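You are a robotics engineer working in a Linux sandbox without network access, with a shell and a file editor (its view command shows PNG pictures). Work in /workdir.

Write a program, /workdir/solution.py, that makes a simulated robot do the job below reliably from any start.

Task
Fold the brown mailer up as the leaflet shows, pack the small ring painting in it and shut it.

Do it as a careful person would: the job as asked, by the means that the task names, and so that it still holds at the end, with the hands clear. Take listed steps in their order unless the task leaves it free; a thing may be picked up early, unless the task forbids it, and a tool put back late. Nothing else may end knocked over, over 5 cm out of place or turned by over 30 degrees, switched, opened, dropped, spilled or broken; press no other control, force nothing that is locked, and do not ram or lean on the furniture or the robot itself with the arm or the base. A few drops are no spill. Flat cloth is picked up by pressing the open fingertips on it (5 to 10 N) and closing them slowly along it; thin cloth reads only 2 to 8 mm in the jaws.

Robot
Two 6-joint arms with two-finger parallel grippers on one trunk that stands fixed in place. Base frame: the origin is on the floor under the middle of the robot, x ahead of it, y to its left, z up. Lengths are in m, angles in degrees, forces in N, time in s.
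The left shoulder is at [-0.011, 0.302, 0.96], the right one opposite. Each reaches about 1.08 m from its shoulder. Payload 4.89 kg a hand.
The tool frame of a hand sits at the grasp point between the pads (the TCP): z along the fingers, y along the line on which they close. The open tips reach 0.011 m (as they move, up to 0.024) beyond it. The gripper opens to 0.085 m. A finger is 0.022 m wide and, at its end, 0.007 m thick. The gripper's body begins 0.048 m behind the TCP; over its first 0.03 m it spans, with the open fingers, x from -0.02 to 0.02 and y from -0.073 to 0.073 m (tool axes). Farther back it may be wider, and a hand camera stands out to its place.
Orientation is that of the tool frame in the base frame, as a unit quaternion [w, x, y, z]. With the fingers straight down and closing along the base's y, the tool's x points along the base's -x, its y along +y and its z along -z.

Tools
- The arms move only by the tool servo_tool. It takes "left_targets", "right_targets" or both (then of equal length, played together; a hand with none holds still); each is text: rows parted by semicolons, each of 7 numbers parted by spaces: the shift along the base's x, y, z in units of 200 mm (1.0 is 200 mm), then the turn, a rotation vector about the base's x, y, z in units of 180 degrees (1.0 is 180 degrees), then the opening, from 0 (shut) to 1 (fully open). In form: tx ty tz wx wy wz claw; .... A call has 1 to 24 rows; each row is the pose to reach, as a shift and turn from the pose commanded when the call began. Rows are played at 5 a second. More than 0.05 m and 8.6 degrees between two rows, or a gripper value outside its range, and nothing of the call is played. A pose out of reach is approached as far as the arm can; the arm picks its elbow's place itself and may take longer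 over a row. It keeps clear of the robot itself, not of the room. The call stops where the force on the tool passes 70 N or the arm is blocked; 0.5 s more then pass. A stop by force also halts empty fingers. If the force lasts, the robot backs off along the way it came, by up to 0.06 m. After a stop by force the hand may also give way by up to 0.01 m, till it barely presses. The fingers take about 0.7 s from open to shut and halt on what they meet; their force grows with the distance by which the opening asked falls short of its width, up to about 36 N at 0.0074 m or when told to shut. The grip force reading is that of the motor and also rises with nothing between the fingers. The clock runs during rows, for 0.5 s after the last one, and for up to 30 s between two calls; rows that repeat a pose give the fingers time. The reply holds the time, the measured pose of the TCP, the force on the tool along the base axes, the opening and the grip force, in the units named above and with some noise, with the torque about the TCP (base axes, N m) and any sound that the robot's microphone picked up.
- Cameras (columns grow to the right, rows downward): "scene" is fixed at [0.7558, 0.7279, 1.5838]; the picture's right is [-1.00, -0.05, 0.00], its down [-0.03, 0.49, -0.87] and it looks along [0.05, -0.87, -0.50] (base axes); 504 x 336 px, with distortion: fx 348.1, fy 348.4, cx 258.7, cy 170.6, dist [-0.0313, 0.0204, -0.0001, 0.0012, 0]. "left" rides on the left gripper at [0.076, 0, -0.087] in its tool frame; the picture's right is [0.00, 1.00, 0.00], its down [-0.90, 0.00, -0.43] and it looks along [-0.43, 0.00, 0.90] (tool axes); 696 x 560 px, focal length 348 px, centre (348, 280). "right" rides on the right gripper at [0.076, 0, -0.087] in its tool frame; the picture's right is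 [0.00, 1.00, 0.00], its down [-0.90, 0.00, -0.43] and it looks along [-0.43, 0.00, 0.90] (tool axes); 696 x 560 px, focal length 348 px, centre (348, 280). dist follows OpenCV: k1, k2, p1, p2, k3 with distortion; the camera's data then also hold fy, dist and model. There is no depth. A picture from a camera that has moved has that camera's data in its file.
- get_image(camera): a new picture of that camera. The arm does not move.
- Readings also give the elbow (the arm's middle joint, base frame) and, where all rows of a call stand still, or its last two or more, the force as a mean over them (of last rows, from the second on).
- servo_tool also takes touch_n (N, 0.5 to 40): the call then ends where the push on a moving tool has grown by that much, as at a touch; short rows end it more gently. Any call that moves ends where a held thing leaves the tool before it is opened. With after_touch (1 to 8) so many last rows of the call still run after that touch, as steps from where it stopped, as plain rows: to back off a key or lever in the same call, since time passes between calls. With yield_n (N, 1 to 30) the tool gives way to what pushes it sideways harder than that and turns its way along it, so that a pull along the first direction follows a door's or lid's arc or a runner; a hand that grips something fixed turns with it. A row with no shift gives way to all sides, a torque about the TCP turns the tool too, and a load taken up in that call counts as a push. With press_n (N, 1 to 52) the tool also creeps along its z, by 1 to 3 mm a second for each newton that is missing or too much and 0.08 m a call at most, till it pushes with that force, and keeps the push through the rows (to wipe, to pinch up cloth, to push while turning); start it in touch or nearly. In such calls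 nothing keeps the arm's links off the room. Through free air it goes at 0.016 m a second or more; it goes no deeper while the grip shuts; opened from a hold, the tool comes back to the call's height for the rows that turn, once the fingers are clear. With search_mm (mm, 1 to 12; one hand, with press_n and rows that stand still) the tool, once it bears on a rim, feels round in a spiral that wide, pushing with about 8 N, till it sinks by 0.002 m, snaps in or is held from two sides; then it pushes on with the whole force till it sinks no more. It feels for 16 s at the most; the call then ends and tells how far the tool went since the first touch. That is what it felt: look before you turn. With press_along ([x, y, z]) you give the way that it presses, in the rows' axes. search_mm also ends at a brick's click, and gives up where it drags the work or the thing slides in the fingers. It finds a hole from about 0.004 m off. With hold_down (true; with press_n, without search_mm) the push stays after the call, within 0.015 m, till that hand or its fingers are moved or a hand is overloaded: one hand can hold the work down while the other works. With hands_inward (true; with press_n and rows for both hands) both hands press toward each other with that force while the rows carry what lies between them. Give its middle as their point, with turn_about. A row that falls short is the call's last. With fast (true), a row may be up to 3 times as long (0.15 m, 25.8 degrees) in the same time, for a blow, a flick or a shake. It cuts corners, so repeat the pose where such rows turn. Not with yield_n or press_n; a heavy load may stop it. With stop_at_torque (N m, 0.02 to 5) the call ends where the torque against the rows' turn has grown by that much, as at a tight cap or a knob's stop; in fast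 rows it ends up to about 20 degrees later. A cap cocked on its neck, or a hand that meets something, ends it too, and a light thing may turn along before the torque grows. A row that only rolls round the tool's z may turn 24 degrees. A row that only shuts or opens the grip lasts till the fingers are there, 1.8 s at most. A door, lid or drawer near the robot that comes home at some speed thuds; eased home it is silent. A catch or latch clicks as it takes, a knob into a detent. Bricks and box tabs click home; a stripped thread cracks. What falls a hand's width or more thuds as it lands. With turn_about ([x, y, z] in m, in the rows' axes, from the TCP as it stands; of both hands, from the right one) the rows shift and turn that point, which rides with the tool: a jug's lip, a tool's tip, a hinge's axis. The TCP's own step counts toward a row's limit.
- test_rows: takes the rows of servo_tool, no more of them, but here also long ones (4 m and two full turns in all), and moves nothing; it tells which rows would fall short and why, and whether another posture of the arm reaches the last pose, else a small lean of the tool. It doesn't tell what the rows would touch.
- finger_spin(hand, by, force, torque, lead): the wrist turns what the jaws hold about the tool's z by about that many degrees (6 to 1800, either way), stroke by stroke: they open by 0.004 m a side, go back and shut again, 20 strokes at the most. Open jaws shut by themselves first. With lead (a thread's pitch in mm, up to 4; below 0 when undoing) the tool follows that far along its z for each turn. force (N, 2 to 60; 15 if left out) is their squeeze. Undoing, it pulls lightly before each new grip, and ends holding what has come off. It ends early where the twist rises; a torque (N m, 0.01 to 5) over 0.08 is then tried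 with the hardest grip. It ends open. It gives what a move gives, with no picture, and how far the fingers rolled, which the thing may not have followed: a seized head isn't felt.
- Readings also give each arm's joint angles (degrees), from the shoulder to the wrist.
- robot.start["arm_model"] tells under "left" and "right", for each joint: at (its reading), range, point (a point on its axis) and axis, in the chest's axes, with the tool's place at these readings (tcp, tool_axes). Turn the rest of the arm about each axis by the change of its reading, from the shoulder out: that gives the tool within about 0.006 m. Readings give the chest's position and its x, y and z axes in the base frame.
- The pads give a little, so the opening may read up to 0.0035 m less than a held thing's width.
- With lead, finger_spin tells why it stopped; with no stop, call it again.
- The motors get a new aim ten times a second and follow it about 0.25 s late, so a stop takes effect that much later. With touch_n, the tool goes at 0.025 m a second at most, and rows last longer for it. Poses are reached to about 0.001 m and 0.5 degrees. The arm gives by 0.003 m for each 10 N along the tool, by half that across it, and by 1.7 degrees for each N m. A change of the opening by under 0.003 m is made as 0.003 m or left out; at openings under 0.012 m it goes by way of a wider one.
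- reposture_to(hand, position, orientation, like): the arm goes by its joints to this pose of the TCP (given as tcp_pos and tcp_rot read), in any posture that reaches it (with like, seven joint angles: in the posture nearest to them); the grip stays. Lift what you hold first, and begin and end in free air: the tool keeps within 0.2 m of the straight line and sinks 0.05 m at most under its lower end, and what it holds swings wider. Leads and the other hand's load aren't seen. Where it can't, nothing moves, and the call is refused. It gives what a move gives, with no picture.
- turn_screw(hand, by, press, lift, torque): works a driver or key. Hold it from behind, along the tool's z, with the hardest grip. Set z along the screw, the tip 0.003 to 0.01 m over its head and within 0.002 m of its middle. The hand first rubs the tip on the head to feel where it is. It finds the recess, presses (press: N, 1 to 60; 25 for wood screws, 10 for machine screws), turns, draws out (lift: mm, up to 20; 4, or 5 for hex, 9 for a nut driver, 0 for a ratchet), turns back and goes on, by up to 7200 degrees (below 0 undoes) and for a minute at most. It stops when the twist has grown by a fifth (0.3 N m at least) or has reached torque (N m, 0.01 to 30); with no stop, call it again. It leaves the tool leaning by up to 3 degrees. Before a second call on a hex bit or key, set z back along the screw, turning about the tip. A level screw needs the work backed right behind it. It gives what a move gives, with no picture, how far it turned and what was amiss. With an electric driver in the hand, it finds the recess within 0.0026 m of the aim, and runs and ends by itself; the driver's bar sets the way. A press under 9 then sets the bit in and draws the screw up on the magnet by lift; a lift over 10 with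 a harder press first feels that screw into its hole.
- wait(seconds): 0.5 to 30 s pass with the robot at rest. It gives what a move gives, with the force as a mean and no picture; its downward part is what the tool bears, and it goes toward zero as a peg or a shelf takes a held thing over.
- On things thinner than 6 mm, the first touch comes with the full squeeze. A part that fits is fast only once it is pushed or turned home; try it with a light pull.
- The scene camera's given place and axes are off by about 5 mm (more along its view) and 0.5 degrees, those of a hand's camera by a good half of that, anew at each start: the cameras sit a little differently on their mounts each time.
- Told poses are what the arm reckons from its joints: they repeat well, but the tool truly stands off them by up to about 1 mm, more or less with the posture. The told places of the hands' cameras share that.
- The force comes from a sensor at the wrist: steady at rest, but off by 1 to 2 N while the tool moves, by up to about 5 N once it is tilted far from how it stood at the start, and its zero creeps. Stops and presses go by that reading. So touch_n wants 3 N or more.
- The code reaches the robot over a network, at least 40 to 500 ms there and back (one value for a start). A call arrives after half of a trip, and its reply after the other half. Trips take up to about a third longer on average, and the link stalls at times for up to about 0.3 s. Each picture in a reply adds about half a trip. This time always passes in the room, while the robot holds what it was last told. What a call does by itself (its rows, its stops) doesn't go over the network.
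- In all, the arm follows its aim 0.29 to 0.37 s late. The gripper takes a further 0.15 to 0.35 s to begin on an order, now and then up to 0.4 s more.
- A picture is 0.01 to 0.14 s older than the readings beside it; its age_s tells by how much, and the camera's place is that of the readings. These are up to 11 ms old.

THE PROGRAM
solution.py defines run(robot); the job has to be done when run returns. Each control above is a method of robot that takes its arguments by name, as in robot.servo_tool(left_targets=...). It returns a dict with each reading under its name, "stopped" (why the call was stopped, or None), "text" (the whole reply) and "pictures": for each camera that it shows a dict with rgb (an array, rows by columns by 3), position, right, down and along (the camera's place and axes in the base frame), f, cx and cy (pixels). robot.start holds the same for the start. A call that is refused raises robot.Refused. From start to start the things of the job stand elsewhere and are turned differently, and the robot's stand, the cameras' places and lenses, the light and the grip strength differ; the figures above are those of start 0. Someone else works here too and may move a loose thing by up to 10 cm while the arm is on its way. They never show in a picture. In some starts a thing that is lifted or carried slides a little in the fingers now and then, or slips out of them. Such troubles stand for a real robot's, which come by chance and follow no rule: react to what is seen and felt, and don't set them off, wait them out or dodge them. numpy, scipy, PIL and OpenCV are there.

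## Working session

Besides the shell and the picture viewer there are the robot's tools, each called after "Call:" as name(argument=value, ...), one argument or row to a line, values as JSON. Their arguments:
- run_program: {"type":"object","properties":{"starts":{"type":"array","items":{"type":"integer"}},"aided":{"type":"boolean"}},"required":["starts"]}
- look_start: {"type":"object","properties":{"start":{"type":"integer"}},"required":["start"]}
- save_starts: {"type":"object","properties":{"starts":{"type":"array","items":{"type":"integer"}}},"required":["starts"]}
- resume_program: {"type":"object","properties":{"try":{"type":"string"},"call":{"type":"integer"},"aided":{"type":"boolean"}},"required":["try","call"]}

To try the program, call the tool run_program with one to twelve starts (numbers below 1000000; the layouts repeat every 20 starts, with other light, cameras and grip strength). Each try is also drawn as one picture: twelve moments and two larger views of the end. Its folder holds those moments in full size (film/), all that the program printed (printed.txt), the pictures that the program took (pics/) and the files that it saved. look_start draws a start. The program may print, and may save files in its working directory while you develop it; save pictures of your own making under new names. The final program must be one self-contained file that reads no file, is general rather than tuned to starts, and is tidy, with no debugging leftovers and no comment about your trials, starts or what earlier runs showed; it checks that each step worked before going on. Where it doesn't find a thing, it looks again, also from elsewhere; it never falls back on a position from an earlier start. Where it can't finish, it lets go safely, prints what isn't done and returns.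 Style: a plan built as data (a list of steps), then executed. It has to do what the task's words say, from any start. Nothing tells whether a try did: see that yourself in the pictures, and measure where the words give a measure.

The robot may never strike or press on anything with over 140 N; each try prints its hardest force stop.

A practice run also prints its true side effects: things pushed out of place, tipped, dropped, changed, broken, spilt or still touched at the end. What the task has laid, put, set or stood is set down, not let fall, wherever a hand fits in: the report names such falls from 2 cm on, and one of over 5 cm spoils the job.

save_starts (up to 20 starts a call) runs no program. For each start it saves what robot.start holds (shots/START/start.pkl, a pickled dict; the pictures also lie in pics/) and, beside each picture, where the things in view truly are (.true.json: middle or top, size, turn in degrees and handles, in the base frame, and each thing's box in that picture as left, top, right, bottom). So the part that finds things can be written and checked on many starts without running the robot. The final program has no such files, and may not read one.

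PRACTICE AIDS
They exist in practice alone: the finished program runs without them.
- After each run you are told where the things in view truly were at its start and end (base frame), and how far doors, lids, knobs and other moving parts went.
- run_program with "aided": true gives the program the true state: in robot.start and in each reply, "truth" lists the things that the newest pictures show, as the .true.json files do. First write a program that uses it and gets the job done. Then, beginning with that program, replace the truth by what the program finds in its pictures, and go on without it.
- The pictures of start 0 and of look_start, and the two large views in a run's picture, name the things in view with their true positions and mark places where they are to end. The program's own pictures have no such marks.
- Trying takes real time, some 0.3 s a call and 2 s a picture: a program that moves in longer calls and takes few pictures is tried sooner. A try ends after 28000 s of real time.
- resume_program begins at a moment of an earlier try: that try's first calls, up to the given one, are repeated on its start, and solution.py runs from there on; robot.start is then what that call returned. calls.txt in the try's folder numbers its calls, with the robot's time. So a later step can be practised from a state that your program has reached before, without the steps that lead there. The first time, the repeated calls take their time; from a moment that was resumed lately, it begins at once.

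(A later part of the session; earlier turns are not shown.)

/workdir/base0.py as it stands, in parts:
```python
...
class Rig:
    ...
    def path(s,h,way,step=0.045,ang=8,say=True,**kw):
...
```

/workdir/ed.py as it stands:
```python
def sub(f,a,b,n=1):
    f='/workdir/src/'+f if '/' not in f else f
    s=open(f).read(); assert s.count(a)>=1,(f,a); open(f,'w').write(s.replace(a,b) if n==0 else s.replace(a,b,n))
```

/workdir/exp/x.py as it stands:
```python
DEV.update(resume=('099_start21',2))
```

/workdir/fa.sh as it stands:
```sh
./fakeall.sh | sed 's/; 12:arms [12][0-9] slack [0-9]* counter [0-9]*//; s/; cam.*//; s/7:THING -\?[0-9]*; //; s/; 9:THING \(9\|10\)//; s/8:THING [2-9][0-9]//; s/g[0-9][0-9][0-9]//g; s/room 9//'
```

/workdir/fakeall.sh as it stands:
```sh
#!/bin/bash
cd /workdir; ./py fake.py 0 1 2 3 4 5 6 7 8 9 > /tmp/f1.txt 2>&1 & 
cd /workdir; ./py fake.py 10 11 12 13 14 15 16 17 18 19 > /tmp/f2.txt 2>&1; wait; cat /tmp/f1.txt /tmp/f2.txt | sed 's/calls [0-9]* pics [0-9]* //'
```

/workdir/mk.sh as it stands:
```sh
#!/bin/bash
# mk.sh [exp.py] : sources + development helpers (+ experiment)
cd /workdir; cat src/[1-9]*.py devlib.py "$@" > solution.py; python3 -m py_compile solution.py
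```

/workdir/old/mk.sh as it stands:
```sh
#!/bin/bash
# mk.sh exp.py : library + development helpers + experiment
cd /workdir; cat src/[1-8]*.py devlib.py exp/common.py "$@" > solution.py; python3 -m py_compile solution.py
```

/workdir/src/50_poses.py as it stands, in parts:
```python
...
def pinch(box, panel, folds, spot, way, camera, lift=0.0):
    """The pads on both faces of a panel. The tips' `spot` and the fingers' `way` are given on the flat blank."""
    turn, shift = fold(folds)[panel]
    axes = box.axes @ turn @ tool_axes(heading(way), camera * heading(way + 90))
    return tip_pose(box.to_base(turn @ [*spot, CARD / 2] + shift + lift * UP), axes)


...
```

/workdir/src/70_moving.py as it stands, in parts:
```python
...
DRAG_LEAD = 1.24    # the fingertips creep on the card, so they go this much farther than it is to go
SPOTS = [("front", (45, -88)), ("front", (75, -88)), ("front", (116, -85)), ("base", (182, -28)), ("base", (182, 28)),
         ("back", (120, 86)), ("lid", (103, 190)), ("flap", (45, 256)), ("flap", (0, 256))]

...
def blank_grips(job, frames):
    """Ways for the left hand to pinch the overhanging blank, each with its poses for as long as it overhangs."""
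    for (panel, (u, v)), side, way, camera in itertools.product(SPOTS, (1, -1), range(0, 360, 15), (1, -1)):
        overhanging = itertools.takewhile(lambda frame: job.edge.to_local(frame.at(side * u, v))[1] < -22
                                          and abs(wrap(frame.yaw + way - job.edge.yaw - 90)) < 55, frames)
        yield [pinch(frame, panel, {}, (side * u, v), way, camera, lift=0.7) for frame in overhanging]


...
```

```bash
cd /workdir && sed -n 1,42p src/30_model.py
```

```text
# ---------------------------------------------------------------- the mailer

# The flat blank in mm: u runs along the base, v toward the lid. Side +1 lies at +u, side -1 at -u.
CARD = 3.0
BASE_U, BASE_V, WALL = 93.2, 61.5, 53.0
LID_U, LID_HINGE_V, FLAP_HINGE_V = 82.0, 114.5, 234.0
BLANK_MIDDLE = np.array([0.0, 58.0, 0.0])


def mirrored(half):
    return half + [(-u, v) for u, v in reversed(half)]


def make_panels():
    """name -> (parent, point on the hinge, hinge axis, outline); a positive angle folds inward."""
    notch = [(10.5 * cosd(a), -114.5 + 10.5 * sind(a)) for a in (0, 30, 60, 85)]
    flap_corner = [(56 + 22 * cosd(a), 259.3 + 22 * sind(a)) for a in (0, 22, 45, 68, 90)]
    panels = {
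        "base": (None, None, None, mirrored([(BASE_U, -BASE_V), (BASE_U, BASE_V)])),
        "front": ("base", (0, -BASE_V), (-1, 0), mirrored(notch[::-1] + [(90, -114.5), (90, -BASE_V)])),
        "back": ("base", (0, BASE_V), (1, 0), mirrored([(90, BASE_V), (90, LID_HINGE_V)])),
        "lid": ("back", (0, LID_HINGE_V), (1, 0), mirrored([(LID_U, LID_HINGE_V), (LID_U, FLAP_HINGE_V)])),
        "flap": ("lid", (0, FLAP_HINGE_V), (1, 0), mirrored([(78, FLAP_HINGE_V)] + flap_corner)),
    }
    ear = [(90, 64.3), (144, 64.3), (147.8, 68.5), (147.8, 96.8), (123.5, 110.3), (90, 112.4)]
    sides = {
        "front ear": ("front", 90, [(u, -v) for u, v in reversed(ear)]),
        "back ear": ("back", 90, ear),
        "outer": ("base", BASE_U, [(BASE_U, -63.3), (146.2, -63.3), (146.2, 63.3), (BASE_U, 63.3)]),
        "top": ("outer", 146.2, [(146.2, -59), (153.1, -58.7), (153.1, 58.7), (146.2, 59)]),
        "inner": ("top", 153.1, [(153.1, -58.7), (205, -55.8), (205, 55.8), (153.1, 58.7)]),
        "wing": ("lid", LID_U, [(LID_U, 117.5), (90, 119), (101, 127.5), (112, 141), (126.7, 167.5),
                                (126.7, 212), (LID_U, 228)]),
    }
    for side in (1, -1):
        for name, (parent, hinge_u, outline) in sides.items():
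            parent = (parent, side) if parent in sides else parent
            panels[name, side] = (parent, (side * hinge_u, 0), (0, -side),
                                  [(side * u, v) for u, v in outline][::side])
    return panels
```

```bash
cd /workdir && cat > /tmp/e.py <<'EOF'
import sys; sys.path.insert(0,'/workdir')
from ed import sub
M='src/70_moving.py'
sub(M,'''SPOTS = [("front", (45, -88)), ("front", (75, -88)), ("front", (116, -85)), ("base", (182, -28)), ("base", (182, 28)),
         ("back", (120, 86)), ("lid", (103, 190)), ("flap", (45, 256)), ("flap", (0, 256))]''',
'''# Where the flat blank can be pinched, on either side of it.
SPOTS = [(45, -88), (75, -88), (116, -85), (116, -95), (182, -28), (182, 28), (120, 86), (118, 95), (103, 190),
         (45, 256), (0, 256)]''')
sub(M,"for (panel, (u, v)), side, way, camera in","for (u, v), side, way, camera in")
sub(M,"pinch(frame, panel, {}, (side * u, v), way, camera, lift=0.7)",'pinch(frame, "base", {}, (side * u, v), way, camera, lift=0.7)')
EOF
python3 /tmp/e.py; WHY=1 ./py fake.py 9
```

```text
9 t=674 calls 295 pics 54 cpu 34 (430,12,-7)g129 (428,31,-48)g62 (453,43,-62)g13 (393,43,-62)g73 (430,49,-69)g34 (388,56,-76)g77 (447,69,-90)g16 (447,69,90)g173 (447,69,-6)g90 (447,69,-90)g226 (507,139,0)g101 Pl40/68 room 9 (627,49,30)g38 | 2:STAND 12; 3:arms 70 slack 2 counter 98; 6:STAND 8; 7:THING 4; 7:STAND 9; 8:THING 81; 9:THING 9; 12:arms 19 slack 29 counter 84; cam [-220.  127.  335.]
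```

```bash
cd /workdir && bash fa.sh | grep -c FAIL; grep -h STAND /tmp/f1.txt /tmp/f2.txt | sed 's/ t=.*|//' | cut -c1-60; ./mk.sh exp/log.py; echo TRIES=3 > exp/x.py; ./mk.sh exp/log.py exp/x.py
```

```text
0
4 2:STAND 11; 7:THING -10; 8:THING 30; 9:THING 10; 12:arms 1
7 2:STAND 14; 7:THING -10; 8:THING 81; 9:THING 10; 12:arms 1
9 2:STAND 12; 3:arms 70 slack 2 counter 98; 6:STAND 8; 7:THI
19 2:STAND 10; 7:THING -10; 8:THING 81; 9:THING 10; 12:arms 
```

Call:
run_program(
  starts=[49,41,44],
  aided=true,
)

```text
start 49: the program crashed; ended at 0 s after 0 calls; force stops 0; side effects: none; picture: runs/101_start49/film.png
truly, at the start (base frame, m): brown mailer middle [0.745, -0.001, 0.913], turned -56.0 degrees; small ring painting middle [0.812, 0.344, 0.967], turned -177.0 degrees; brown mailer inside top [0.748, 0.001, 0.914], turned -56.0 degrees; brown mailer front wall middle [0.672, -0.05, 0.913], turned to -0.0 degrees (shut 90.0, open 0.0); brown mailer right front ear middle [0.738, -0.147, 0.913], turned to -0.0 degrees (shut 90.0, open 0.0); brown mailer left front ear middle [0.608, 0.048, 0.913], turned to -0.0 degrees (shut 90.0, open 0.0); brown mailer left inner wall middle [0.646, 0.148, 0.913], turned to 0.0 degrees (shut 90.0, open 0.0); brown mailer left wall top middle [0.662, 0.123, 0.913], turned to -0.0 degrees (shut 90.0, open 0.0); brown mailer right outer wall middle [0.812, -0.101, 0.913], turned to -0.0 degrees (shut 90.0, open 0.0); picture holder middle [0.812, 0.344, 0.928], turned -177.0 degrees; brown mailer right wall top middle [0.828, -0.126, 0.913], turned to -0.0 degrees (shut 90.0, open 0.0); brown mailer left outer wall middle [0.678, 0.098, 0.913], turned to -0.0 degrees (shut 90.0, open 0.0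); brown mailer right inner wall middle [0.845, -0.15, 0.913], turned to 0.0 degrees (shut 90.0, open 0.0); brown mailer left back ear middle [0.752, 0.144, 0.913], turned to -0.0 degrees (shut 90.0, open 0.0); brown mailer back wall middle [0.818, 0.048, 0.913], turned to -0.1 degrees (shut 90.0, open 0.0); brown mailer left lid wing middle [0.835, 0.181, 0.913], turned to 0.0 degrees (shut 90.0, open 0.0)
truly, at the end (base frame, m): brown mailer middle [0.745, -0.001, 0.913], turned -56.0 degrees; small ring painting middle [0.812, 0.344, 0.967], turned -177.0 degrees; brown mailer inside top [0.748, 0.001, 0.914], turned -56.0 degrees; brown mailer front wall middle [0.672, -0.05, 0.913], turned to -0.0 degrees (shut 90.0, open 0.0); brown mailer right front ear middle [0.738, -0.147, 0.913], turned to -0.0 degrees (shut 90.0, open 0.0); brown mailer left front ear middle [0.608, 0.048, 0.913], turned to -0.0 degrees (shut 90.0, open 0.0); brown mailer left inner wall middle [0.646, 0.148, 0.913], turned to 0.0 degrees (shut 90.0, open 0.0); brown mailer left wall top middle [0.662, 0.123, 0.913], turned to -0.0 degrees (shut 90.0, open 0.0); brown mailer right outer wall middle [0.812, -0.101, 0.913], turned to -0.0 degrees (shut 90.0, open 0.0); picture holder middle [0.812, 0.344, 0.928], turned -177.0 degrees; brown mailer right wall top middle [0.828, -0.126, 0.913], turned to -0.0 degrees (shut 90.0, open 0.0); brown mailer left outer wall middle [0.678, 0.098, 0.913], turned to -0.0 degrees (shut 90.0, open 0.0); brown mailer right inner wall middle [0.845, -0.15, 0.913], turned to 0.0 degrees (shut 90.0, open 0.0); brown mailer left back ear middle [0.752, 0.144, 0.913], turned to -0.0 degrees (shut 90.0, open 0.0); brown mailer back wall middle [0.818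, 0.048, 0.913], turned to -0.1 degrees (shut 90.0, open 0.0); brown mailer left lid wing middle [0.835, 0.181, 0.913], turned to 0.0 degrees (shut 90.0, open 0.0)
truly, parts that move: brown mailer front wall turns from 90 (shut) to 0 (open) degrees: -0 at the start, -0 to -0 on the way, -0 at the end; brown mailer right front ear turns from 90 (shut) to 0 (open) degrees: -0 at the start, -0 to -0 on the way, -0 at the end; brown mailer left front ear turns from 90 (shut) to 0 (open) degrees: -0 at the start, -0 to -0 on the way, -0 at the end; brown mailer left inner wall turns from 90 (shut) to 0 (open) degrees: 0 at the start, 0 to 0 on the way, 0 at the end; brown mailer left wall top turns from 90 (shut) to 0 (open) degrees: -0 at the start, -0 to -0 on the way, -0 at the end; brown mailer right outer wall turns from 90 (shut) to 0 (open) degrees: -0 at the start, -0 to -0 on the way, -0 at the end; brown mailer right wall top turns from 90 (shut) to 0 (open) degrees: -0 at the start, -0 to -0 on the way, -0 at the end; brown mailer left outer wall turns from 90 (shut) to 0 (open) degrees: -0 at the start, -0 to -0 on the way, -0 at the end
Traceback (most recent call last):
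  File "solution.py", line 1920, in run
    if not carry_out(job, step):
           ~~~~~~~~~^^^^^^^^^^^
  File "solution.py", line 2023, in carry_out
    return _carry_out(job,step)
  File "solution.py", line 1908, in carry_out
    step.action(job, *step.arguments)
    ~~~~~~~~~~~^^^^^^^^^^^^^^^^^^^^^^
  File "solution.py", line 1318, in survey
    glimpse_blank(job)
    ~~~~~~~~~~~~~^^^^^
  File "solution.py", line 1290, in glimpse_blank
    hand.move((start[0], turning(UP, turn) @ turning([0, -1, 0], tip) @ start[1], FULL_OPEN), settle=1)
    ~~~~~~~~~^^^^^^^^^^^^^^^^^^^^^^^^^^^^^^^^^^^^^^^^^^^^^^^^^^^^^^^^^^^^^^^^^^^^^^^^^^^^^^^^^^^^^^^^^^
  File "solution.py", line 344, in move
    self.clear_way(rows)
    ~~~~~~~~~~~~~~^^^^^^
  File "solution.py", line 338, in clear_way
    if not self.other.busy and self.room_at(rows, self.other.joints) < min(need, self.room_at(rows)):
                               ~~~~~~~~~~~~^^^^^^^^^^^^^^^^^^^^^^^^^
  File "solution.py", line 396, in room_at
    gap = min(gap, self.room.gap_to_counter(centres[UPPER_ARM:], radii[UPPER_ARM:]),
                   ~~~~~~~~~~~~~~~~~~~~~~~~^^^^^^^^^^^^^^^^^^^^^^^^^^^^^^^^^^^^^^^^
  File "solution.py", line 256, in gap_to_counter
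    local = self.edge.to_local(centres)
            ^^^^^^^^^^^^^^^^^^
AttributeError: 'NoneType' object has no attribute 'to_local'

start 41: the program ran to its end; ended at 672 s after 313 calls; force stops 0; side effects: none; picture: runs/101_start41/film.png
truly, at the start (base frame, m): brown mailer middle [0.75, -0.334, 0.913], turned -161.0 degrees; small ring painting middle [0.91, -0.099, 0.967], turned -101.0 degrees; brown mailer inside top [0.752, -0.338, 0.914], turned -161.0 degrees; brown mailer right inner wall middle [0.581, -0.394, 0.913], turned to 0.0 degrees (shut 90.0, open 0.0); brown mailer right back ear middle [0.669, -0.455, 0.913], turned to -0.0 degrees (shut 90.0, open 0.0); brown mailer right wall top middle [0.609, -0.384, 0.913], turned to -0.0 degrees (shut 90.0, open 0.0); brown mailer right outer wall middle [0.637, -0.374, 0.913], turned to -0.0 degrees (shut 90.0, open 0.0); brown mailer right lid wing middle [0.713, -0.534, 0.913], turned to 0.0 degrees (shut 90.0, open 0.0); brown mailer right front ear middle [0.611, -0.291, 0.913], turned to -0.0 degrees (shut 90.0, open 0.0); brown mailer back wall middle [0.779, -0.418, 0.913], turned to -0.1 degrees (shut 90.0, open 0.0); brown mailer lid middle [0.808, -0.499, 0.913], turned to 0.0 degrees (shut 90.0, open 0.0); brown mailer front wall middle [0.721, -0.252, 0.913], turned to -0.0 degrees (shut 90.0, open 0.0); brown mailer tuck flap middle [0.835, -0.577, 0.912], turned to 0.0 degrees (shut 90.0, open 0.0); brown mailer left back ear middle [0.89, -0.378, 0.913], turned to -0.0 degrees (shut 90.0, open 0.0); brown mailer left lid wing middle [0.904, -0.467, 0.913], turned to 0.0 degrees (shut 90.0, open 0.0); brown mailer left outer wall middle [0.864, -0.295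, 0.913], turned to -0.0 degrees (shut 90.0, open 0.0)
truly, at the end (base frame, m): brown mailer middle [0.619, -0.293, 0.912], turned -74.0 degrees; small ring painting middle [0.628, -0.291, 0.922], turned -75.0 degrees; brown mailer inside top [0.623, -0.292, 0.914], turned -74.0 degrees; brown mailer left wall top middle [0.595, -0.206, 0.965], turned to 94.2 degrees (shut 90.0, open 0.0); brown mailer left outer wall middle [0.594, -0.203, 0.939], turned to 89.5 degrees (shut 90.0, open 0.0); brown mailer left lid wing middle [0.596, -0.214, 0.944], turned to 88.8 degrees (shut 90.0, open 0.0); brown mailer left inner wall middle [0.596, -0.21, 0.939], turned to 85.1 degrees (shut 90.0, open 0.0); brown mailer front wall middle [0.559, -0.31, 0.939], turned to 89.1 degrees (shut 90.0, open 0.0); brown mailer lid middle [0.619, -0.293, 0.963], turned to 90.8 degrees (shut 90.0, open 0.0); brown mailer back wall middle [0.677, -0.277, 0.939], turned to 91.4 degrees (shut 90.0, open 0.0); brown mailer right wall top middle [0.643, -0.38, 0.965], turned to 92.8 degrees (shut 90.0, open 0.0); brown mailer right front ear middle [0.609, -0.389, 0.938], turned to 89.5 degrees (shut 90.0, open 0.0); brown mailer right inner wall middle [0.642, -0.377, 0.939], turned to 86.4 degrees (shut 90.0, open 0.0); brown mailer right outer wall middle [0.644, -0.383, 0.939], turned to 89.5 degrees (shut 90.0, open 0.0); picture holder middle [0.91, -0.099, 0.928], turned -101.0 degrees
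truly, parts that move: brown mailer right inner wall turns from 90 (shut) to 0 (open) degrees: 0 at the start, -1 to 107.6 on the way, 86.4 at the end; brown mailer right back ear turns from 90 (shut) to 0 (open) degrees: -0 at the start, -6.1 to 141.8 on the way, 89.5 at the end; brown mailer right wall top turns from 90 (shut) to 0 (open) degrees: -0 at the start, -1.4 to 99.3 on the way, 92.8 at the end; brown mailer right outer wall turns from 90 (shut) to 0 (open) degrees: -0 at the start, -4.2 to 90.5 on the way, 89.5 at the end; brown mailer right lid wing turns from 90 (shut) to 0 (open) degrees: 0 at the start, 0 to 142.2 on the way, 88.8 at the end; brown mailer right front ear turns from 90 (shut) to 0 (open) degrees: -0 at the start, -5.4 to 140.3 on the way, 89.5 at the end; brown mailer back wall turns from 90 (shut) to 0 (open) degrees: -0.1 at the start, -0.1 to 140.4 on the way, 91.4 at the end; brown mailer lid turns from 90 (shut) to 0 (open) degrees: 0 at the start, -10.8 to 90.8 on the way, 90.8 at the end
The mailer is folded, packed and shut.

start 44: the program ran to its end; ended at 770 s after 331 calls; force stops 0; side effects: none; picture: runs/101_start44/film.png
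truly, at the start (base frame, m): brown mailer middle [0.773, -0.383, 0.913], turned -46.0 degrees; small ring painting middle [0.978, -0.018, 0.967], turned 58.0 degrees; brown mailer inside top [0.776, -0.38, 0.914], turned -46.0 degrees; brown mailer left front ear middle [0.629, -0.358, 0.913], turned to -0.0 degrees (shut 90.0, open 0.0); brown mailer left inner wall middle [0.649, -0.254, 0.913], turned to 0.0 degrees (shut 90.0, open 0.0); brown mailer left wall top middle [0.669, -0.275, 0.913], turned to -0.0 degrees (shut 90.0, open 0.0); brown mailer left outer wall middle [0.69, -0.296, 0.913], turned to -0.0 degrees (shut 90.0, open 0.0); brown mailer front wall middle [0.71, -0.444, 0.913], turned to -0.0 degrees (shut 90.0, open 0.0); brown mailer left back ear middle [0.755, -0.239, 0.913], turned to -0.0 degrees (shut 90.0, open 0.0)
truly, at the end (base frame, m): brown mailer left wall top middle [0.556, -0.235, 0.965], turned to 93.8 degrees (shut 90.0, open 0.0); brown mailer left outer wall middle [0.555, -0.232, 0.939], turned to 89.5 degrees (shut 90.0, open 0.0); brown mailer left lid wing middle [0.557, -0.243, 0.944], turned to 88.8 degrees (shut 90.0, open 0.0); brown mailer left inner wall middle [0.557, -0.239, 0.939], turned to 85.5 degrees (shut 90.0, open 0.0); brown mailer lid middle [0.582, -0.321, 0.963], turned to 90.8 degrees (shut 90.0, open 0.0); brown mailer front wall middle [0.523, -0.339, 0.939], turned to 89.2 degrees (shut 90.0, open 0.0); brown mailer back wall middle [0.64, -0.304, 0.939], turned to 91.2 degrees (shut 90.0, open 0.0); brown mailer right wall top middle [0.608, -0.408, 0.966], turned to 89.3 degrees (shut 90.0, open 0.0); brown mailer right inner wall middle [0.607, -0.404, 0.94], turned to 89.9 degrees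 (shut 90.0, open 0.0); brown mailer right outer wall middle [0.609, -0.411, 0.939], turned to 89.5 degrees (shut 90.0, open 0.0); side cupboard drawer middle [0.635, -0.478, 0.753], slid to 0.0 (shut 0.0, open 0.4)
truly, parts that move: brown mailer left front ear turns from 90 (shut) to 0 (open) degrees: -0 at the start, -9.9 to 141.2 on the way, 89.5 at the end; brown mailer left inner wall turns from 90 (shut) to 0 (open) degrees: 0 at the start, -0.2 to 106.6 on the way, 85.5 at the end; brown mailer left wall top turns from 90 (shut) to 0 (open) degrees: -0 at the start, -0.2 to 99.5 on the way, 93.8 at the end; brown mailer left outer wall turns from 90 (shut) to 0 (open) degrees: -0 at the start, -2.3 to 90.5 on the way, 89.5 at the end; brown mailer front wall turns from 90 (shut) to 0 (open) degrees: -0 at the start, -0.4 to 141 on the way, 89.2 at the end; brown mailer left back ear turns from 90 (shut) to 0 (open) degrees: -0 at the start, -10.7 to 138.8 on the way, 89.5 at the end; brown mailer back wall turns from 90 (shut) to 0 (open) degrees: -0.1 at the start, -0.1 to 141.1 on the way, 91.2 at the end; brown mailer right outer wall turns from 90 (shut) to 0 (open) degrees: -0 at the start, -3.1 to 90.5 on the way, 89.5 at the end
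The mailer is folded, packed and shut.
```

```bash
cd /workdir; grep -n "def glimpse_blank" -A60 src/70_moving* | head -120; grep -n "edge" src/70_moving* | head -80
```

```text
13:def glimpse_blank(job):
14-    """The first sight of the blank and the counter's edge; the hand turns and tips till it has both."""
15-    hand, view = job.right, View(job.robot.start["pictures"]["right"], job.right)
16-    start = hand.pose
17-    for tip, turn in ((0, 0), (20, 0), (20, 45), (20, -45), (35, 0), (0, 0)):
18-        if tip or turn or hand.pose is not start:
19-            hand.move((start[0], turning(UP, turn) @ turning([0, -1, 0], tip) @ start[1], FULL_OPEN), settle=1)
20-            view = job.picture()
21-        hand.brown = card_tint(view)
22-        state, share = find_blank(view)
23-        job.room.edge = find_counter_edge([view], MM * state["z"], job.left.arm.base) if share > 0.6 else None
24-        if job.edge:
25-            return job.note_mailer(state)
26-    raise Trouble("no flat mailer is to be seen on the counter")
27-
28-
29-def adjust_camera(job, height=None):
30-    """Correct the camera's mount so that all first views agree on the blank, at this height if it is known."""
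31-    views, state = job.first_views
32-    spreads = dict(x=20, y=20, yaw=5, **({"z": 20} if height is None else {}))
33-    state, share = MAILER.fit([(view, card_evidence(view, job.edge)) for view in views],
34-                              state if height is None else {**state, "z": height / MM}, spreads, job.right.mount)
35-    if share < 0.7:
36-        raise Trouble("the pictures disagree on where the mailer lies")
37-    above = [view for view in views if job.edge.to_local(view.told_place)[1] > -30] or views
38-    edge = find_counter_edge(above, MM * state["z"], job.left.arm.base, job.edge) or job.edge
39-    job.room.edge = Frame([*edge.origin[:2], MM * state["z"]], edge.yaw)
40-    job.first_views = views, state
41-
42-
43-def survey(job):
44-    """Look the counter over, from several sides."""
45-    job.right.mount[:] = 0
46-    if job.box is None:
47-        glimpse_blank(job)
48-    else:
49-        job.look()
50-    middle = job.box.to_base(BLANK_MIDDLE)
51-    views = [job.view_of(middle + MM * along * job.edge.u, azimuth)
52-             for along, azimuth in ((0, 0), (200, -90), (-220, -90), (0, -180))]
53-    job.first_views = views, state_of(job.box, {})
54-    adjust_camera(job)
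55-    job.note_mailer(job.first_views[1])
56-    job.ground = Ground(job.edge, *job.first_views)
57-    painting, share = find_painting(views, job.edge)
58-    job.painting = painting if share > 0.05 else None
59-    job.look_for_painting()
60-
61-
62-def close_in(job, hand, ready, stand_off, thing="mailer"):
63-    """Go to the pose along the fingers, after a last glance at the thing."""
64-    hand.travel(backed(ready, stand_off), settle=1)
65-    job.confirm(thing)
66-    hand.approach(ready)
67-
68-
69-def shut_on(hand, thickness):
70-    hand.grip(0)
71-    if abs(hand.width - thickness) > 0.5 + thickness / 4:
72-        raise Trouble(f"the {hand.name} hand's fingers did not find what they were to hold")
73-
5:WORK_DEPTH = 70.0   # mm from the counter's edge to the mailer's middle: a finger then fits under its near side
14:    """The first sight of the blank and the counter's edge; the hand turns and tips till it has both."""
23:        job.room.edge = find_counter_edge([view], MM * state["z"], job.left.arm.base) if share > 0.6 else None
24:        if job.edge:
33:    state, share = MAILER.fit([(view, card_evidence(view, job.edge)) for view in views],
37:    above = [view for view in views if job.edge.to_local(view.told_place)[1] > -30] or views
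38:    edge = find_counter_edge(above, MM * state["z"], job.left.arm.base, job.edge) or job.edge
39:    job.room.edge = Frame([*edge.origin[:2], MM * state["z"]], edge.yaw)
51:    views = [job.view_of(middle + MM * along * job.edge.u, azimuth)
56:    job.ground = Ground(job.edge, *job.first_views)
57:    painting, share = find_painting(views, job.edge)
100:    """Press on the flat blank and draw it to the counter's edge. The press also tells the counter's height."""
102:    station = job.edge.to_local(folding_station(job).to_base(BLANK_MIDDLE))[0]
103:    way = min((job.edge.at(station + along, WORK_DEPTH) - box.to_base(BLANK_MIDDLE) for along in range(-120, 161, 20)),
106:    spot = max(itertools.product((-40, 0, 40), (0, 30, 90)), key=lambda spot: -abs(job.edge.to_local(
108:    axes = max((tool_axes(dipping(job.edge.v, pitch), heading(job.edge.yaw + side))
120:    job.note_mailer(state_of(Frame([*(box.origin + way)[:2], job.edge.origin[2]], box.yaw), job.folds))
146:        overhanging = itertools.takewhile(lambda frame: job.edge.to_local(frame.at(side * u, v))[1] < -22
147:                                          and abs(wrap(frame.yaw + way - job.edge.yaw - 90)) < 55, frames)
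163:    miss = job.edge.to_local(box.origin) - job.edge.to_local(place.origin)
171:    turn, along = wrap(goal.yaw - job.box.yaw), job.edge.to_local(goal.to_base(middle))[0]
172:    vias = [None] + [job.edge.at(along + u, depth) for u in range(-120, 161, 20)
201:        if job.flat and job.edge.to_local(job.box.to_base(BLANK_MIDDLE))[1] > WORK_DEPTH + 30:
223:    """Places for the mailer: shifted along the counter from where it is, at a depth from the edge, and turned."""
224:    here = job.edge.to_local(job.box.origin)[0]
225:    return [Frame(job.edge.at(here + shift, depth), job.edge.yaw + turn)
230:    return (place.origin - job.box.origin) @ job.edge.u / MM
234:    """Where the tray is folded: at the counter's edge, with this side toward the robot."""
252:                - 10 * abs(wrap(place.yaw + 90 - job.edge.yaw)) - abs(shift_to(job, place)) / 20)
267:        return packing - crowding(job, [box]) + (job.edge.to_local(box.origin)[1] - abs(shift_to(job, box) - 60)) / 10
285:        return (worth(room_for(job, tasks)) - crowding(job, [box]) - abs(wrap(box.yaw - job.edge.yaw - 60)) / 3
286:                + job.edge.to_local(box.origin)[1] - abs(shift_to(job, box)) / 50)
```

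```bash
cd /workdir; ls src; wc -l src/*; cat runs/101_start49/printed.txt | tail -30; ls runs/101_start49 runs/101_start49/pics
```

```text
10_geo.py
20_rig.py
30_model.py
40_sight.py
50_poses.py
60_job.py
70_moving.py
80_skills.py
90_plan.py
   97 src/10_geo.py
  354 src/20_rig.py
   95 src/30_model.py
  431 src/40_sight.py
  194 src/50_poses.py
  100 src/60_job.py
  290 src/70_moving.py
  253 src/80_skills.py
  110 src/90_plan.py
 1924 total
  File "<frozen runpy>", line 88, in _run_code
  File "solution.py", line 1920, in run
    if not carry_out(job, step):
           ~~~~~~~~~^^^^^^^^^^^
  File "solution.py", line 2023, in carry_out
    return _carry_out(job,step)
  File "solution.py", line 1908, in carry_out
    step.action(job, *step.arguments)
    ~~~~~~~~~~~^^^^^^^^^^^^^^^^^^^^^^
  File "solution.py", line 1318, in survey
    glimpse_blank(job)
    ~~~~~~~~~~~~~^^^^^
  File "solution.py", line 1290, in glimpse_blank
    hand.move((start[0], turning(UP, turn) @ turning([0, -1, 0], tip) @ start[1], FULL_OPEN), settle=1)
    ~~~~~~~~~^^^^^^^^^^^^^^^^^^^^^^^^^^^^^^^^^^^^^^^^^^^^^^^^^^^^^^^^^^^^^^^^^^^^^^^^^^^^^^^^^^^^^^^^^^
  File "solution.py", line 344, in move
    self.clear_way(rows)
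    ~~~~~~~~~~~~~~^^^^^^
  File "solution.py", line 338, in clear_way
    if not self.other.busy and self.room_at(rows, self.other.joints) < min(need, self.room_at(rows)):
                               ~~~~~~~~~~~~^^^^^^^^^^^^^^^^^^^^^^^^^
  File "solution.py", line 396, in room_at
    gap = min(gap, self.room.gap_to_counter(centres[UPPER_ARM:], radii[UPPER_ARM:]),
                   ~~~~~~~~~~~~~~~~~~~~~~~~^^^^^^^^^^^^^^^^^^^^^^^^^^^^^^^^^^^^^^^^
  File "solution.py", line 256, in gap_to_counter
    local = self.edge.to_local(centres)
            ^^^^^^^^^^^^^^^^^^
AttributeError: 'NoneType' object has no attribute 'to_local'
runs/101_start49:
film
film.png
log.txt
pics
printed.txt
solution.py
step00.pkl

runs/101_start49/pics:
000_left.json
000_left.png
000_right.json
000_right.png
000_scene.json
000_scene.png
```

```bash
cd /workdir; cat src/20_rig.py
```

```text
# ---------------------------------------------------------------- the robot

FULL_OPEN = 85.0        # mm
PAD_HALF_WIDTH = 11.0   # mm
TIP_THICKNESS = 7.0     # mm
CAMERA_PLACE = np.array([0.076, 0.0, -0.087])
CAMERA_TILT = 25.4      # degrees between a hand camera's view and its fingers
ROW_SHIFT = 0.045       # m
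ROW_TURN = 7.9          # degrees
ROWS_PER_CALL = 22
OUT_OF_REACH = "out of reach"
ARM_GAP = 35.0          # mm that the robot keeps between its arms
STAND_CORNER = (96.0, -153.0)   # mm ahead of and above an arm's foot: what the robot keeps free round its stand
# Ways round what lies between two poses, in mm outward and up. A load is kept over the counter.
DETOURS = [(0, 0), (0, 70), (0, 150), (0, 240), (110, 0), (110, 130), (220, 60), (220, 240)]
CARRYING_DETOURS = [(0, 0), (0, 30), (0, 70), (0, 120), (0, 180), (0, 240), (60, 0), (60, 70)]
MAKING_WAY = (0, 250)   # mm aside from its home that an idle hand goes, at first and if that is not enough
AMPLE_ROOM = 9.0        # room is counted in degrees to a joint's limit, or in half the mm to a thing

# Balls that cover an arm: (count, radius) for each link from the foot out, and (x, y, z, radius)
# in the tool's axes for the gripper behind its fingers. Radii and places are in mm.
LINK_BALLS = [(2, 75), (1, 108), (6, 60), (2, 65), (7, 48), (2, 50), (2, 50), (3, 42)]
UPPER_ARM, FOREARM = 3, 11     # the first ball of each
GRIPPER_BALLS = np.array([(0, 45, -60, 22), (0, -45, -60, 22), (0, 0, -68, 22), (48, 0, -98, 18), (78, 0, -96, 20)])
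BODY_RADII = np.r_[[radius for count, radius in LINK_BALLS for _ in range(count)], GRIPPER_BALLS[:, 3]]


def tip_reach(opening):
    """How far (mm) the fingertips stand beyond the TCP at this opening (mm)."""
    return np.sqrt(57.5 ** 2 - (opening / 2 - 5.7) ** 2) - 33.0


def tip_pose(point, axes, opening=0.0):
    """The pose (TCP in m, tool axes, opening in mm) that puts the middle of the fingertips on `point`."""
    return point - MM * tip_reach(opening) * axes[:, 2], axes, opening


def finger_balls(opening):
    half, tip = opening / 2, tip_reach(opening)
    return np.array([(0, side * y, z, radius) for side in (1, -1)
                     for y, z, radius in ((half + 4, tip - 9, 12), (half + 12, tip - 34, 20))])


def moved(pose, shift):
    return pose[0] + shift, pose[1], pose[2]


def opened(pose, opening):
    return pose[0], pose[1], opening


def backed(pose, way):
    """The pose drawn back along the fingers by `way` mm. Level fingers also dip, so that the wrist clears the stand."""
    place, axes, opening = pose
    fingers = axes[:, 2]
    if abs(fingers[2]) < 0.1:
        axes = turning(unit(cross(UP, fingers)), way / 4) @ axes
    return place - MM * way * fingers, axes, opening


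def closing_in(pose, way):
    """Poses along the last `way` mm to this one."""
    return [backed(pose, part * way) for part in (1, 0.7, 0.4, 0)]


def densify(start, poses, shift=ROW_SHIFT, turn=ROW_TURN):
    """Rows that lead from `start` through `poses` in steps no longer than given."""
    rows = []
    for pose in poses:
        step, spin = pose[0] - start[0], rotvec(pose[1] @ start[1].T)
        count = int(max(1, np.ceil(np.linalg.norm(step) / shift - 1e-6),
                        np.ceil(np.degrees(np.linalg.norm(spin)) / turn - 1e-6)))
        for part in np.arange(1, count + 1) / count:
            rows.append((start[0] + part * step, from_rotvec(part * spin) @ start[1], pose[2]))
        start = pose
    return rows


class Arm:
    """Kinematics of one arm, used to choose between ways of doing a move."""

    def __init__(self, model, chest):
        self.used = [i for i, axis in enumerate(model["axis"]) if np.any(axis)]
        self.zero = np.array(model["at"])[self.used]
        self.range = np.array(model["range"])[self.used]
        self.points = np.array(model["point"])[self.used] + chest
        self.axes = np.array([unit(model["axis"][i]) for i in self.used])
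        self.tcp = np.array(model["tcp"]) + chest
        self.tool = np.array(model["tool_axes"]).T
        self.base = self.points[0]

    def forward(self, joints):
        """TCP, tool axes, and the point and axis of every joint."""
        turn, shift, points, axes = np.eye(3), np.zeros(3), [], []
        for point, axis, angle in zip(self.points, self.axes, joints - self.zero):
            points.append(turn @ point + shift)
            axes.append(turn @ axis)
            turn = turn @ turning(axis, angle)
            shift = points[-1] - turn @ point
        return turn @ self.tcp + shift, turn @ self.tool, np.array(points), np.array(axes)

    def solve(self, pose):
        """The joint angles that give the pose in the arm's present posture, or None if it is too far."""
        p, a = self.points, self.axes
        centre = p[4] + a[4] * ((p[5] - p[4]) @ a[4])
        spin = pose[1] @ self.tool.T
        wrist = pose[0] + spin @ (centre - self.tcp) - p[0]
        offset = (centre - p[0]) @ a[1] / np.hypot(wrist[0], wrist[1])
        if abs(offset) >= 1:
            return None
        across = np.sign(cross(centre - p[0], a[1])[2]) * np.degrees(np.arccos(offset))
        pan = angle_about(a[0], a[1], heading(bearing(wrist) + across))
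        undo = turning(a[0], -pan)
        wrist, spin = undo @ wrist + p[0], undo @ spin
        pitch = angle_about(a[1], cross(a[1], a[5]), cross(a[1], spin @ a[5]))
        pitched = turning(a[1], pitch)
        yaw = angle_about(a[4], a[5], pitched.T @ spin @ a[5])
        roll = angle_about(a[5], a[4], (pitched @ turning(a[4], yaw)).T @ spin @ a[4])
        upper, fore, span = (v - a[1] * (v @ a[1]) for v in
                             (p[2] - p[1], p[3] - p[2], wrist - pitched @ (centre - p[3]) - p[1]))
        bend = (span @ span - upper @ upper - fore @ fore) / (2 * np.sqrt((upper @ upper) * (fore @ fore)))
        if abs(bend) >= 1:
            return None
        bent = angle_about(a[1], upper, fore)
        elbow = np.sign(bent) * np.degrees(np.arccos(bend)) - bent
        lift = angle_about(a[1], upper + turning(a[1], elbow) @ fore, span)
        change = [pan, lift, elbow * (a[2] @ a[1]), (pitch - lift - elbow) * (a[3] @ a[1]), yaw, roll]
        middle = self.range.mean(axis=1)
        return middle + wrap(self.zero + change - middle)

    def slack(self, joints):
        """Degrees left to the nearest joint limit or to the wrist's singularity."""
        wrist = min(abs(joints[4]), 180 - abs(joints[4])) - 10
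        return min((joints - self.range[:, 0]).min(), (self.range[:, 1] - joints).min(), wrist)

    def body(self, joints):
        """Centres of the balls that cover the arm and its gripper; their radii are BODY_RADII."""
        tcp, tool, p, axes = self.forward(joints)
        elbow = p[2] + axes[2] * ((p[1] - p[2]) @ axes[2])
        chain = np.array([p[0] - 0.15 * UP, p[0], p[1], elbow, p[2], p[3], p[4], p[5], tcp - 0.1 * tool[:, 2]])
        links = [chain[i] + np.outer(np.arange(1, count + 1) / count, chain[i + 1] - chain[i])
                 for i, (count, _) in enumerate(LINK_BALLS)]
        return np.vstack(links + [tcp + MM * GRIPPER_BALLS[:, :3] @ tool.T])

    def gap_to_stand(self, centres, radii):
        ahead, above = np.maximum((centres - self.base)[:, ::2] / MM - STAND_CORNER, 0).T
        return (np.hypot(ahead, above) - radii).min()


class Room:
    """What the arms keep clear of. The edge's frame has u along the counter's edge and v into it."""

    def __init__(self):
        self.edge = None
        self.things = {}    # name -> points that cover it

    def gap_to_counter(self, centres, radii):
        local = self.edge.to_local(centres)
        return (np.hypot(np.minimum(local[:, 1], 0), np.maximum(local[:, 2], 0)) - radii).min()

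    def gap_to_things(self, centres, radii):
        return min([(distance.cdist(centres, points).min(axis=1) / MM - radii).min()
                    for points in self.things.values()], default=np.inf)


class Hand:
    """One arm with its gripper and camera."""

    def __init__(self, robot, name, room):
        self.robot, self.name, self.room, self.other = robot, name, room, None
        self.arm = Arm(robot.start["arm_model"][name], np.array(robot.start["chest position"]))
        self.reply = robot.start
        self.pose = self.home = self.measured(min(FULL_OPEN, self.width))
        self.home_joints, self.foot = self.joints, self.arm.body(self.joints)[:UPPER_ARM]
        self.busy = False               # at work, so that it cannot make way for the other hand
        self.load = np.empty((0, 4))    # balls that cover what is carried, as GRIPPER_BALLS
        self.sounds = ""
        self.mount, self.brown = np.zeros(6), None  # the camera's error, and the tint of card in it

    def read(self, key):
        return self.reply[f"{self.name}_{key}"]

    def measured(self, opening):
        w, x, y, z = self.read("tcp_rot")
        return np.array(self.read("tcp_pos")), Rotation.from_quat([x, y, z, w]).as_matrix(), opening

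    @property
    def width(self):
        return self.read("gripper_width") / MM

    @property
    def tip(self):
        place, axes, _ = self.measured(0)
        return place + MM * tip_reach(self.width) * axes[:, 2]

    @property
    def joints(self):
        return np.array(self.read("joint angles"))[self.arm.used]

    @property
    def force(self):
        return np.array(self.reply.get(f"{self.name}_mean force", self.read("ft_force")))

    def play(self, rows, **options):
        """Play rows, in as many calls as they need; tell why they stopped early, if they did."""
        while rows:
            chunk, rows = rows[:ROWS_PER_CALL], rows[ROWS_PER_CALL:]
            text = ";".join(
                " ".join(f"{x:.5f}" for x in (*(p - self.pose[0]) / 0.2,
                                              *rotvec(axes @ self.pose[1].T) / np.pi, opening / FULL_OPEN))
                for p, axes, opening in chunk)
            self.reply = self.robot.servo_tool(**{f"{self.name}_targets": text}, **options)
            self.sounds += f" {self.reply.get('heard', '')}"
            why = self.reply["stopped"]
            self.pose = self.measured(chunk[-1][2]) if why or "press_n" in options else chunk[-1]
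            if any(OUT_OF_REACH in key for key in self.reply):
                self.pose = self.measured(chunk[-1][2])
                if np.linalg.norm(self.pose[0] - chunk[-1][0]) > 0.012:
                    return OUT_OF_REACH
                rows = densify(self.pose, rows[:1]) + rows[1:]
            if why and "left the tool" in why and not len(self.load):
                # Card that pried the fingers apart has sprung free: nothing was lost.
                row = int(why.split("row")[1].split()[0])
                rows = densify(self.pose, chunk[row - 1:row]) + chunk[row:] + rows
            elif why:
                if "left the tool" in why:
                    self.load = self.load[:0]
                return why
        return None

    def go_home(self, aside=0):
        """Go to where the hand began, or `aside` mm farther from the other arm."""
        goal = moved(opened(self.home, self.pose[2]), MM * aside * unit(self.arm.base - self.other.arm.base))
        if np.linalg.norm(self.pose[0] - goal[0]) > 0.01:
            self.play(self.route(goal))

    def clear_way(self, rows):
        """The other arm makes way if it is idle and these rows would come near it."""
        for aside, need in zip(MAKING_WAY, (AMPLE_ROOM, 2)):
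            if not self.other.busy and self.room_at(rows, self.other.joints) < min(need, self.room_at(rows)):
                self.other.go_home(aside)

    def move(self, *poses, shift=ROW_SHIFT, settle=0):
        """Go through the poses on straight lines; the move has to run to its end."""
        rows = densify(self.pose, poses, shift)
        self.clear_way(rows)
        why = self.play(rows + rows[-1:] * settle)
        if why:
            raise Trouble(f"the {self.name} hand was stopped ({why})")

    def touch(self, pose, force):
        """Move toward the pose until the tool meets something; tell whether it did."""
        rows = densify(self.pose, [pose])
        self.clear_way(rows)
        return self.play(rows, touch_n=force) is not None

    def approach(self, pose):
        """Go to the pose, giving up at the first touch."""
        if self.touch(pose, 9):
            raise Trouble(f"the {self.name} hand met something on its way")

    def dwell(self):
        """Stay as long as a crease needs to take its set."""
        self.move(self.pose, settle=18)

    def grip(self, opening):
        """Open or shut the fingers where they are."""
        self.play([opened(self.pose, opening)] * 3)

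    def press(self, force, *poses, hold=False):
        """Push down with this force, where the hand is or along the poses."""
        rows = densify(self.pose, poses, shift=0.009) or [self.pose] * 6
        self.play(rows, press_n=force, press_along=[0, 0, -1], hold_down=hold)

    def rise(self, height):
        """Go straight up by `height` mm from a press, and take the aim from where the tool then is."""
        self.move(moved(self.pose, UP * height * MM), settle=1)
        self.pose = self.measured(self.pose[2])

    def room_at(self, poses, beside=None, in_air=False):
        """The least room that the poses leave beside the other arm at these joint angles, or else beside its foot.

        In the air the fingers and their load count too, and so do the things on the counter.
        """
        room, last = np.inf, None
        other = self.other.foot if beside is None else self.other.arm.body(beside)
        for pose in poses:
            joints = self.arm.solve(pose)
            if joints is None or (last is not None and np.abs(joints - last).max() > 150):
                return -np.inf
            centres, radii, last = self.arm.body(joints), BODY_RADII, joints
            gap = (distance.cdist(centres, other) / MM - radii[:, None] - radii[:len(other)]).min() - ARM_GAP
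            if in_air:
                balls = np.vstack([finger_balls(pose[2]), self.load])
                centres = np.vstack([centres, pose[0] + MM * balls[:, :3] @ pose[1].T])
                radii = np.r_[radii, balls[:, 3]]
                gap = min(gap, self.room.gap_to_things(centres[FOREARM:], radii[FOREARM:]))
            gap = min(gap, self.room.gap_to_counter(centres[UPPER_ARM:], radii[UPPER_ARM:]),
                      self.arm.gap_to_stand(centres[FOREARM:], radii[FOREARM:]))
            room = min(room, self.arm.slack(joints), gap / 2)
        return room

    def gap_to(self, points, poses):
        """The least distance (mm) between these points and the arm, up to the gripper's body, at poses in reach."""
        bodies = [self.arm.body(self.arm.solve(pose)) for pose in poses]
        return min((distance.cdist(centres, points).min(axis=1) / MM - BODY_RADII).min() for centres in bodies)

    def swing(self, start, goal):
        """Rows along the straight line to `goal`, the wrist turning the way its joints allow."""
        first, last = self.arm.solve(start), self.arm.solve(goal)
        if first is None or last is None:
            return densify(start, [goal])
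        count = int(np.abs(last - first).max() // 30) + 1
        return densify(start, [(start[0] + part * (goal[0] - start[0]),
                                self.arm.forward(first + part * (last - first))[1], goal[2])
                               for part in np.arange(1, count) / count] + [goal])

    def route(self, goal):
        """The shortest rows to `goal` through free air that leave ample room, or None if there are none."""
        def room(rows):
            return self.room_at(rows, self.other.joints, in_air=True)

        if self.room_at([goal], self.other.joints) < 0:
            return None
        ends = min(AMPLE_ROOM, room([self.pose]), room([goal])) - 1
        detours = [MM * (up * UP - out * self.room.edge.v) for out, up in
                   (CARRYING_DETOURS if len(self.load) else DETOURS)]
        best, most = None, min(0, ends)
        for first, last in sorted(itertools.product(detours, detours), key=lambda pair: np.abs(pair).sum()):
            start, end = moved(self.pose, first), moved(goal, last)
            rows = densify(self.pose, [start] * int(first.any())) + self.swing(start, end)
            rows += densify(end, [goal] * int(last.any()))
            left = room(densify(self.pose, rows, shift=0.025))
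            if left > most:
                best, most = rows, left
            if most >= ends and best:
                break
        return best

    def travel(self, goal, settle=0):
        """Go to `goal` through free air. If the way is barred, an idle arm and then an empty one go home first."""
        self.busy = True
        remedies = [(self.other, aside) for aside in MAKING_WAY if not self.other.busy]
        for hand, aside in [(None, 0)] + remedies + [(self, 0)] * (not len(self.load)):
            if hand:
                hand.go_home(aside)
            rows = self.route(goal)
            why = self.play(rows + rows[-1:] * settle) if rows else OUT_OF_REACH
            if why is None:
                return
            if why != OUT_OF_REACH:
                raise Trouble(f"the {self.name} hand was stopped ({why})")
        raise Trouble(f"the {self.name} arm finds no way to where it is needed")
```

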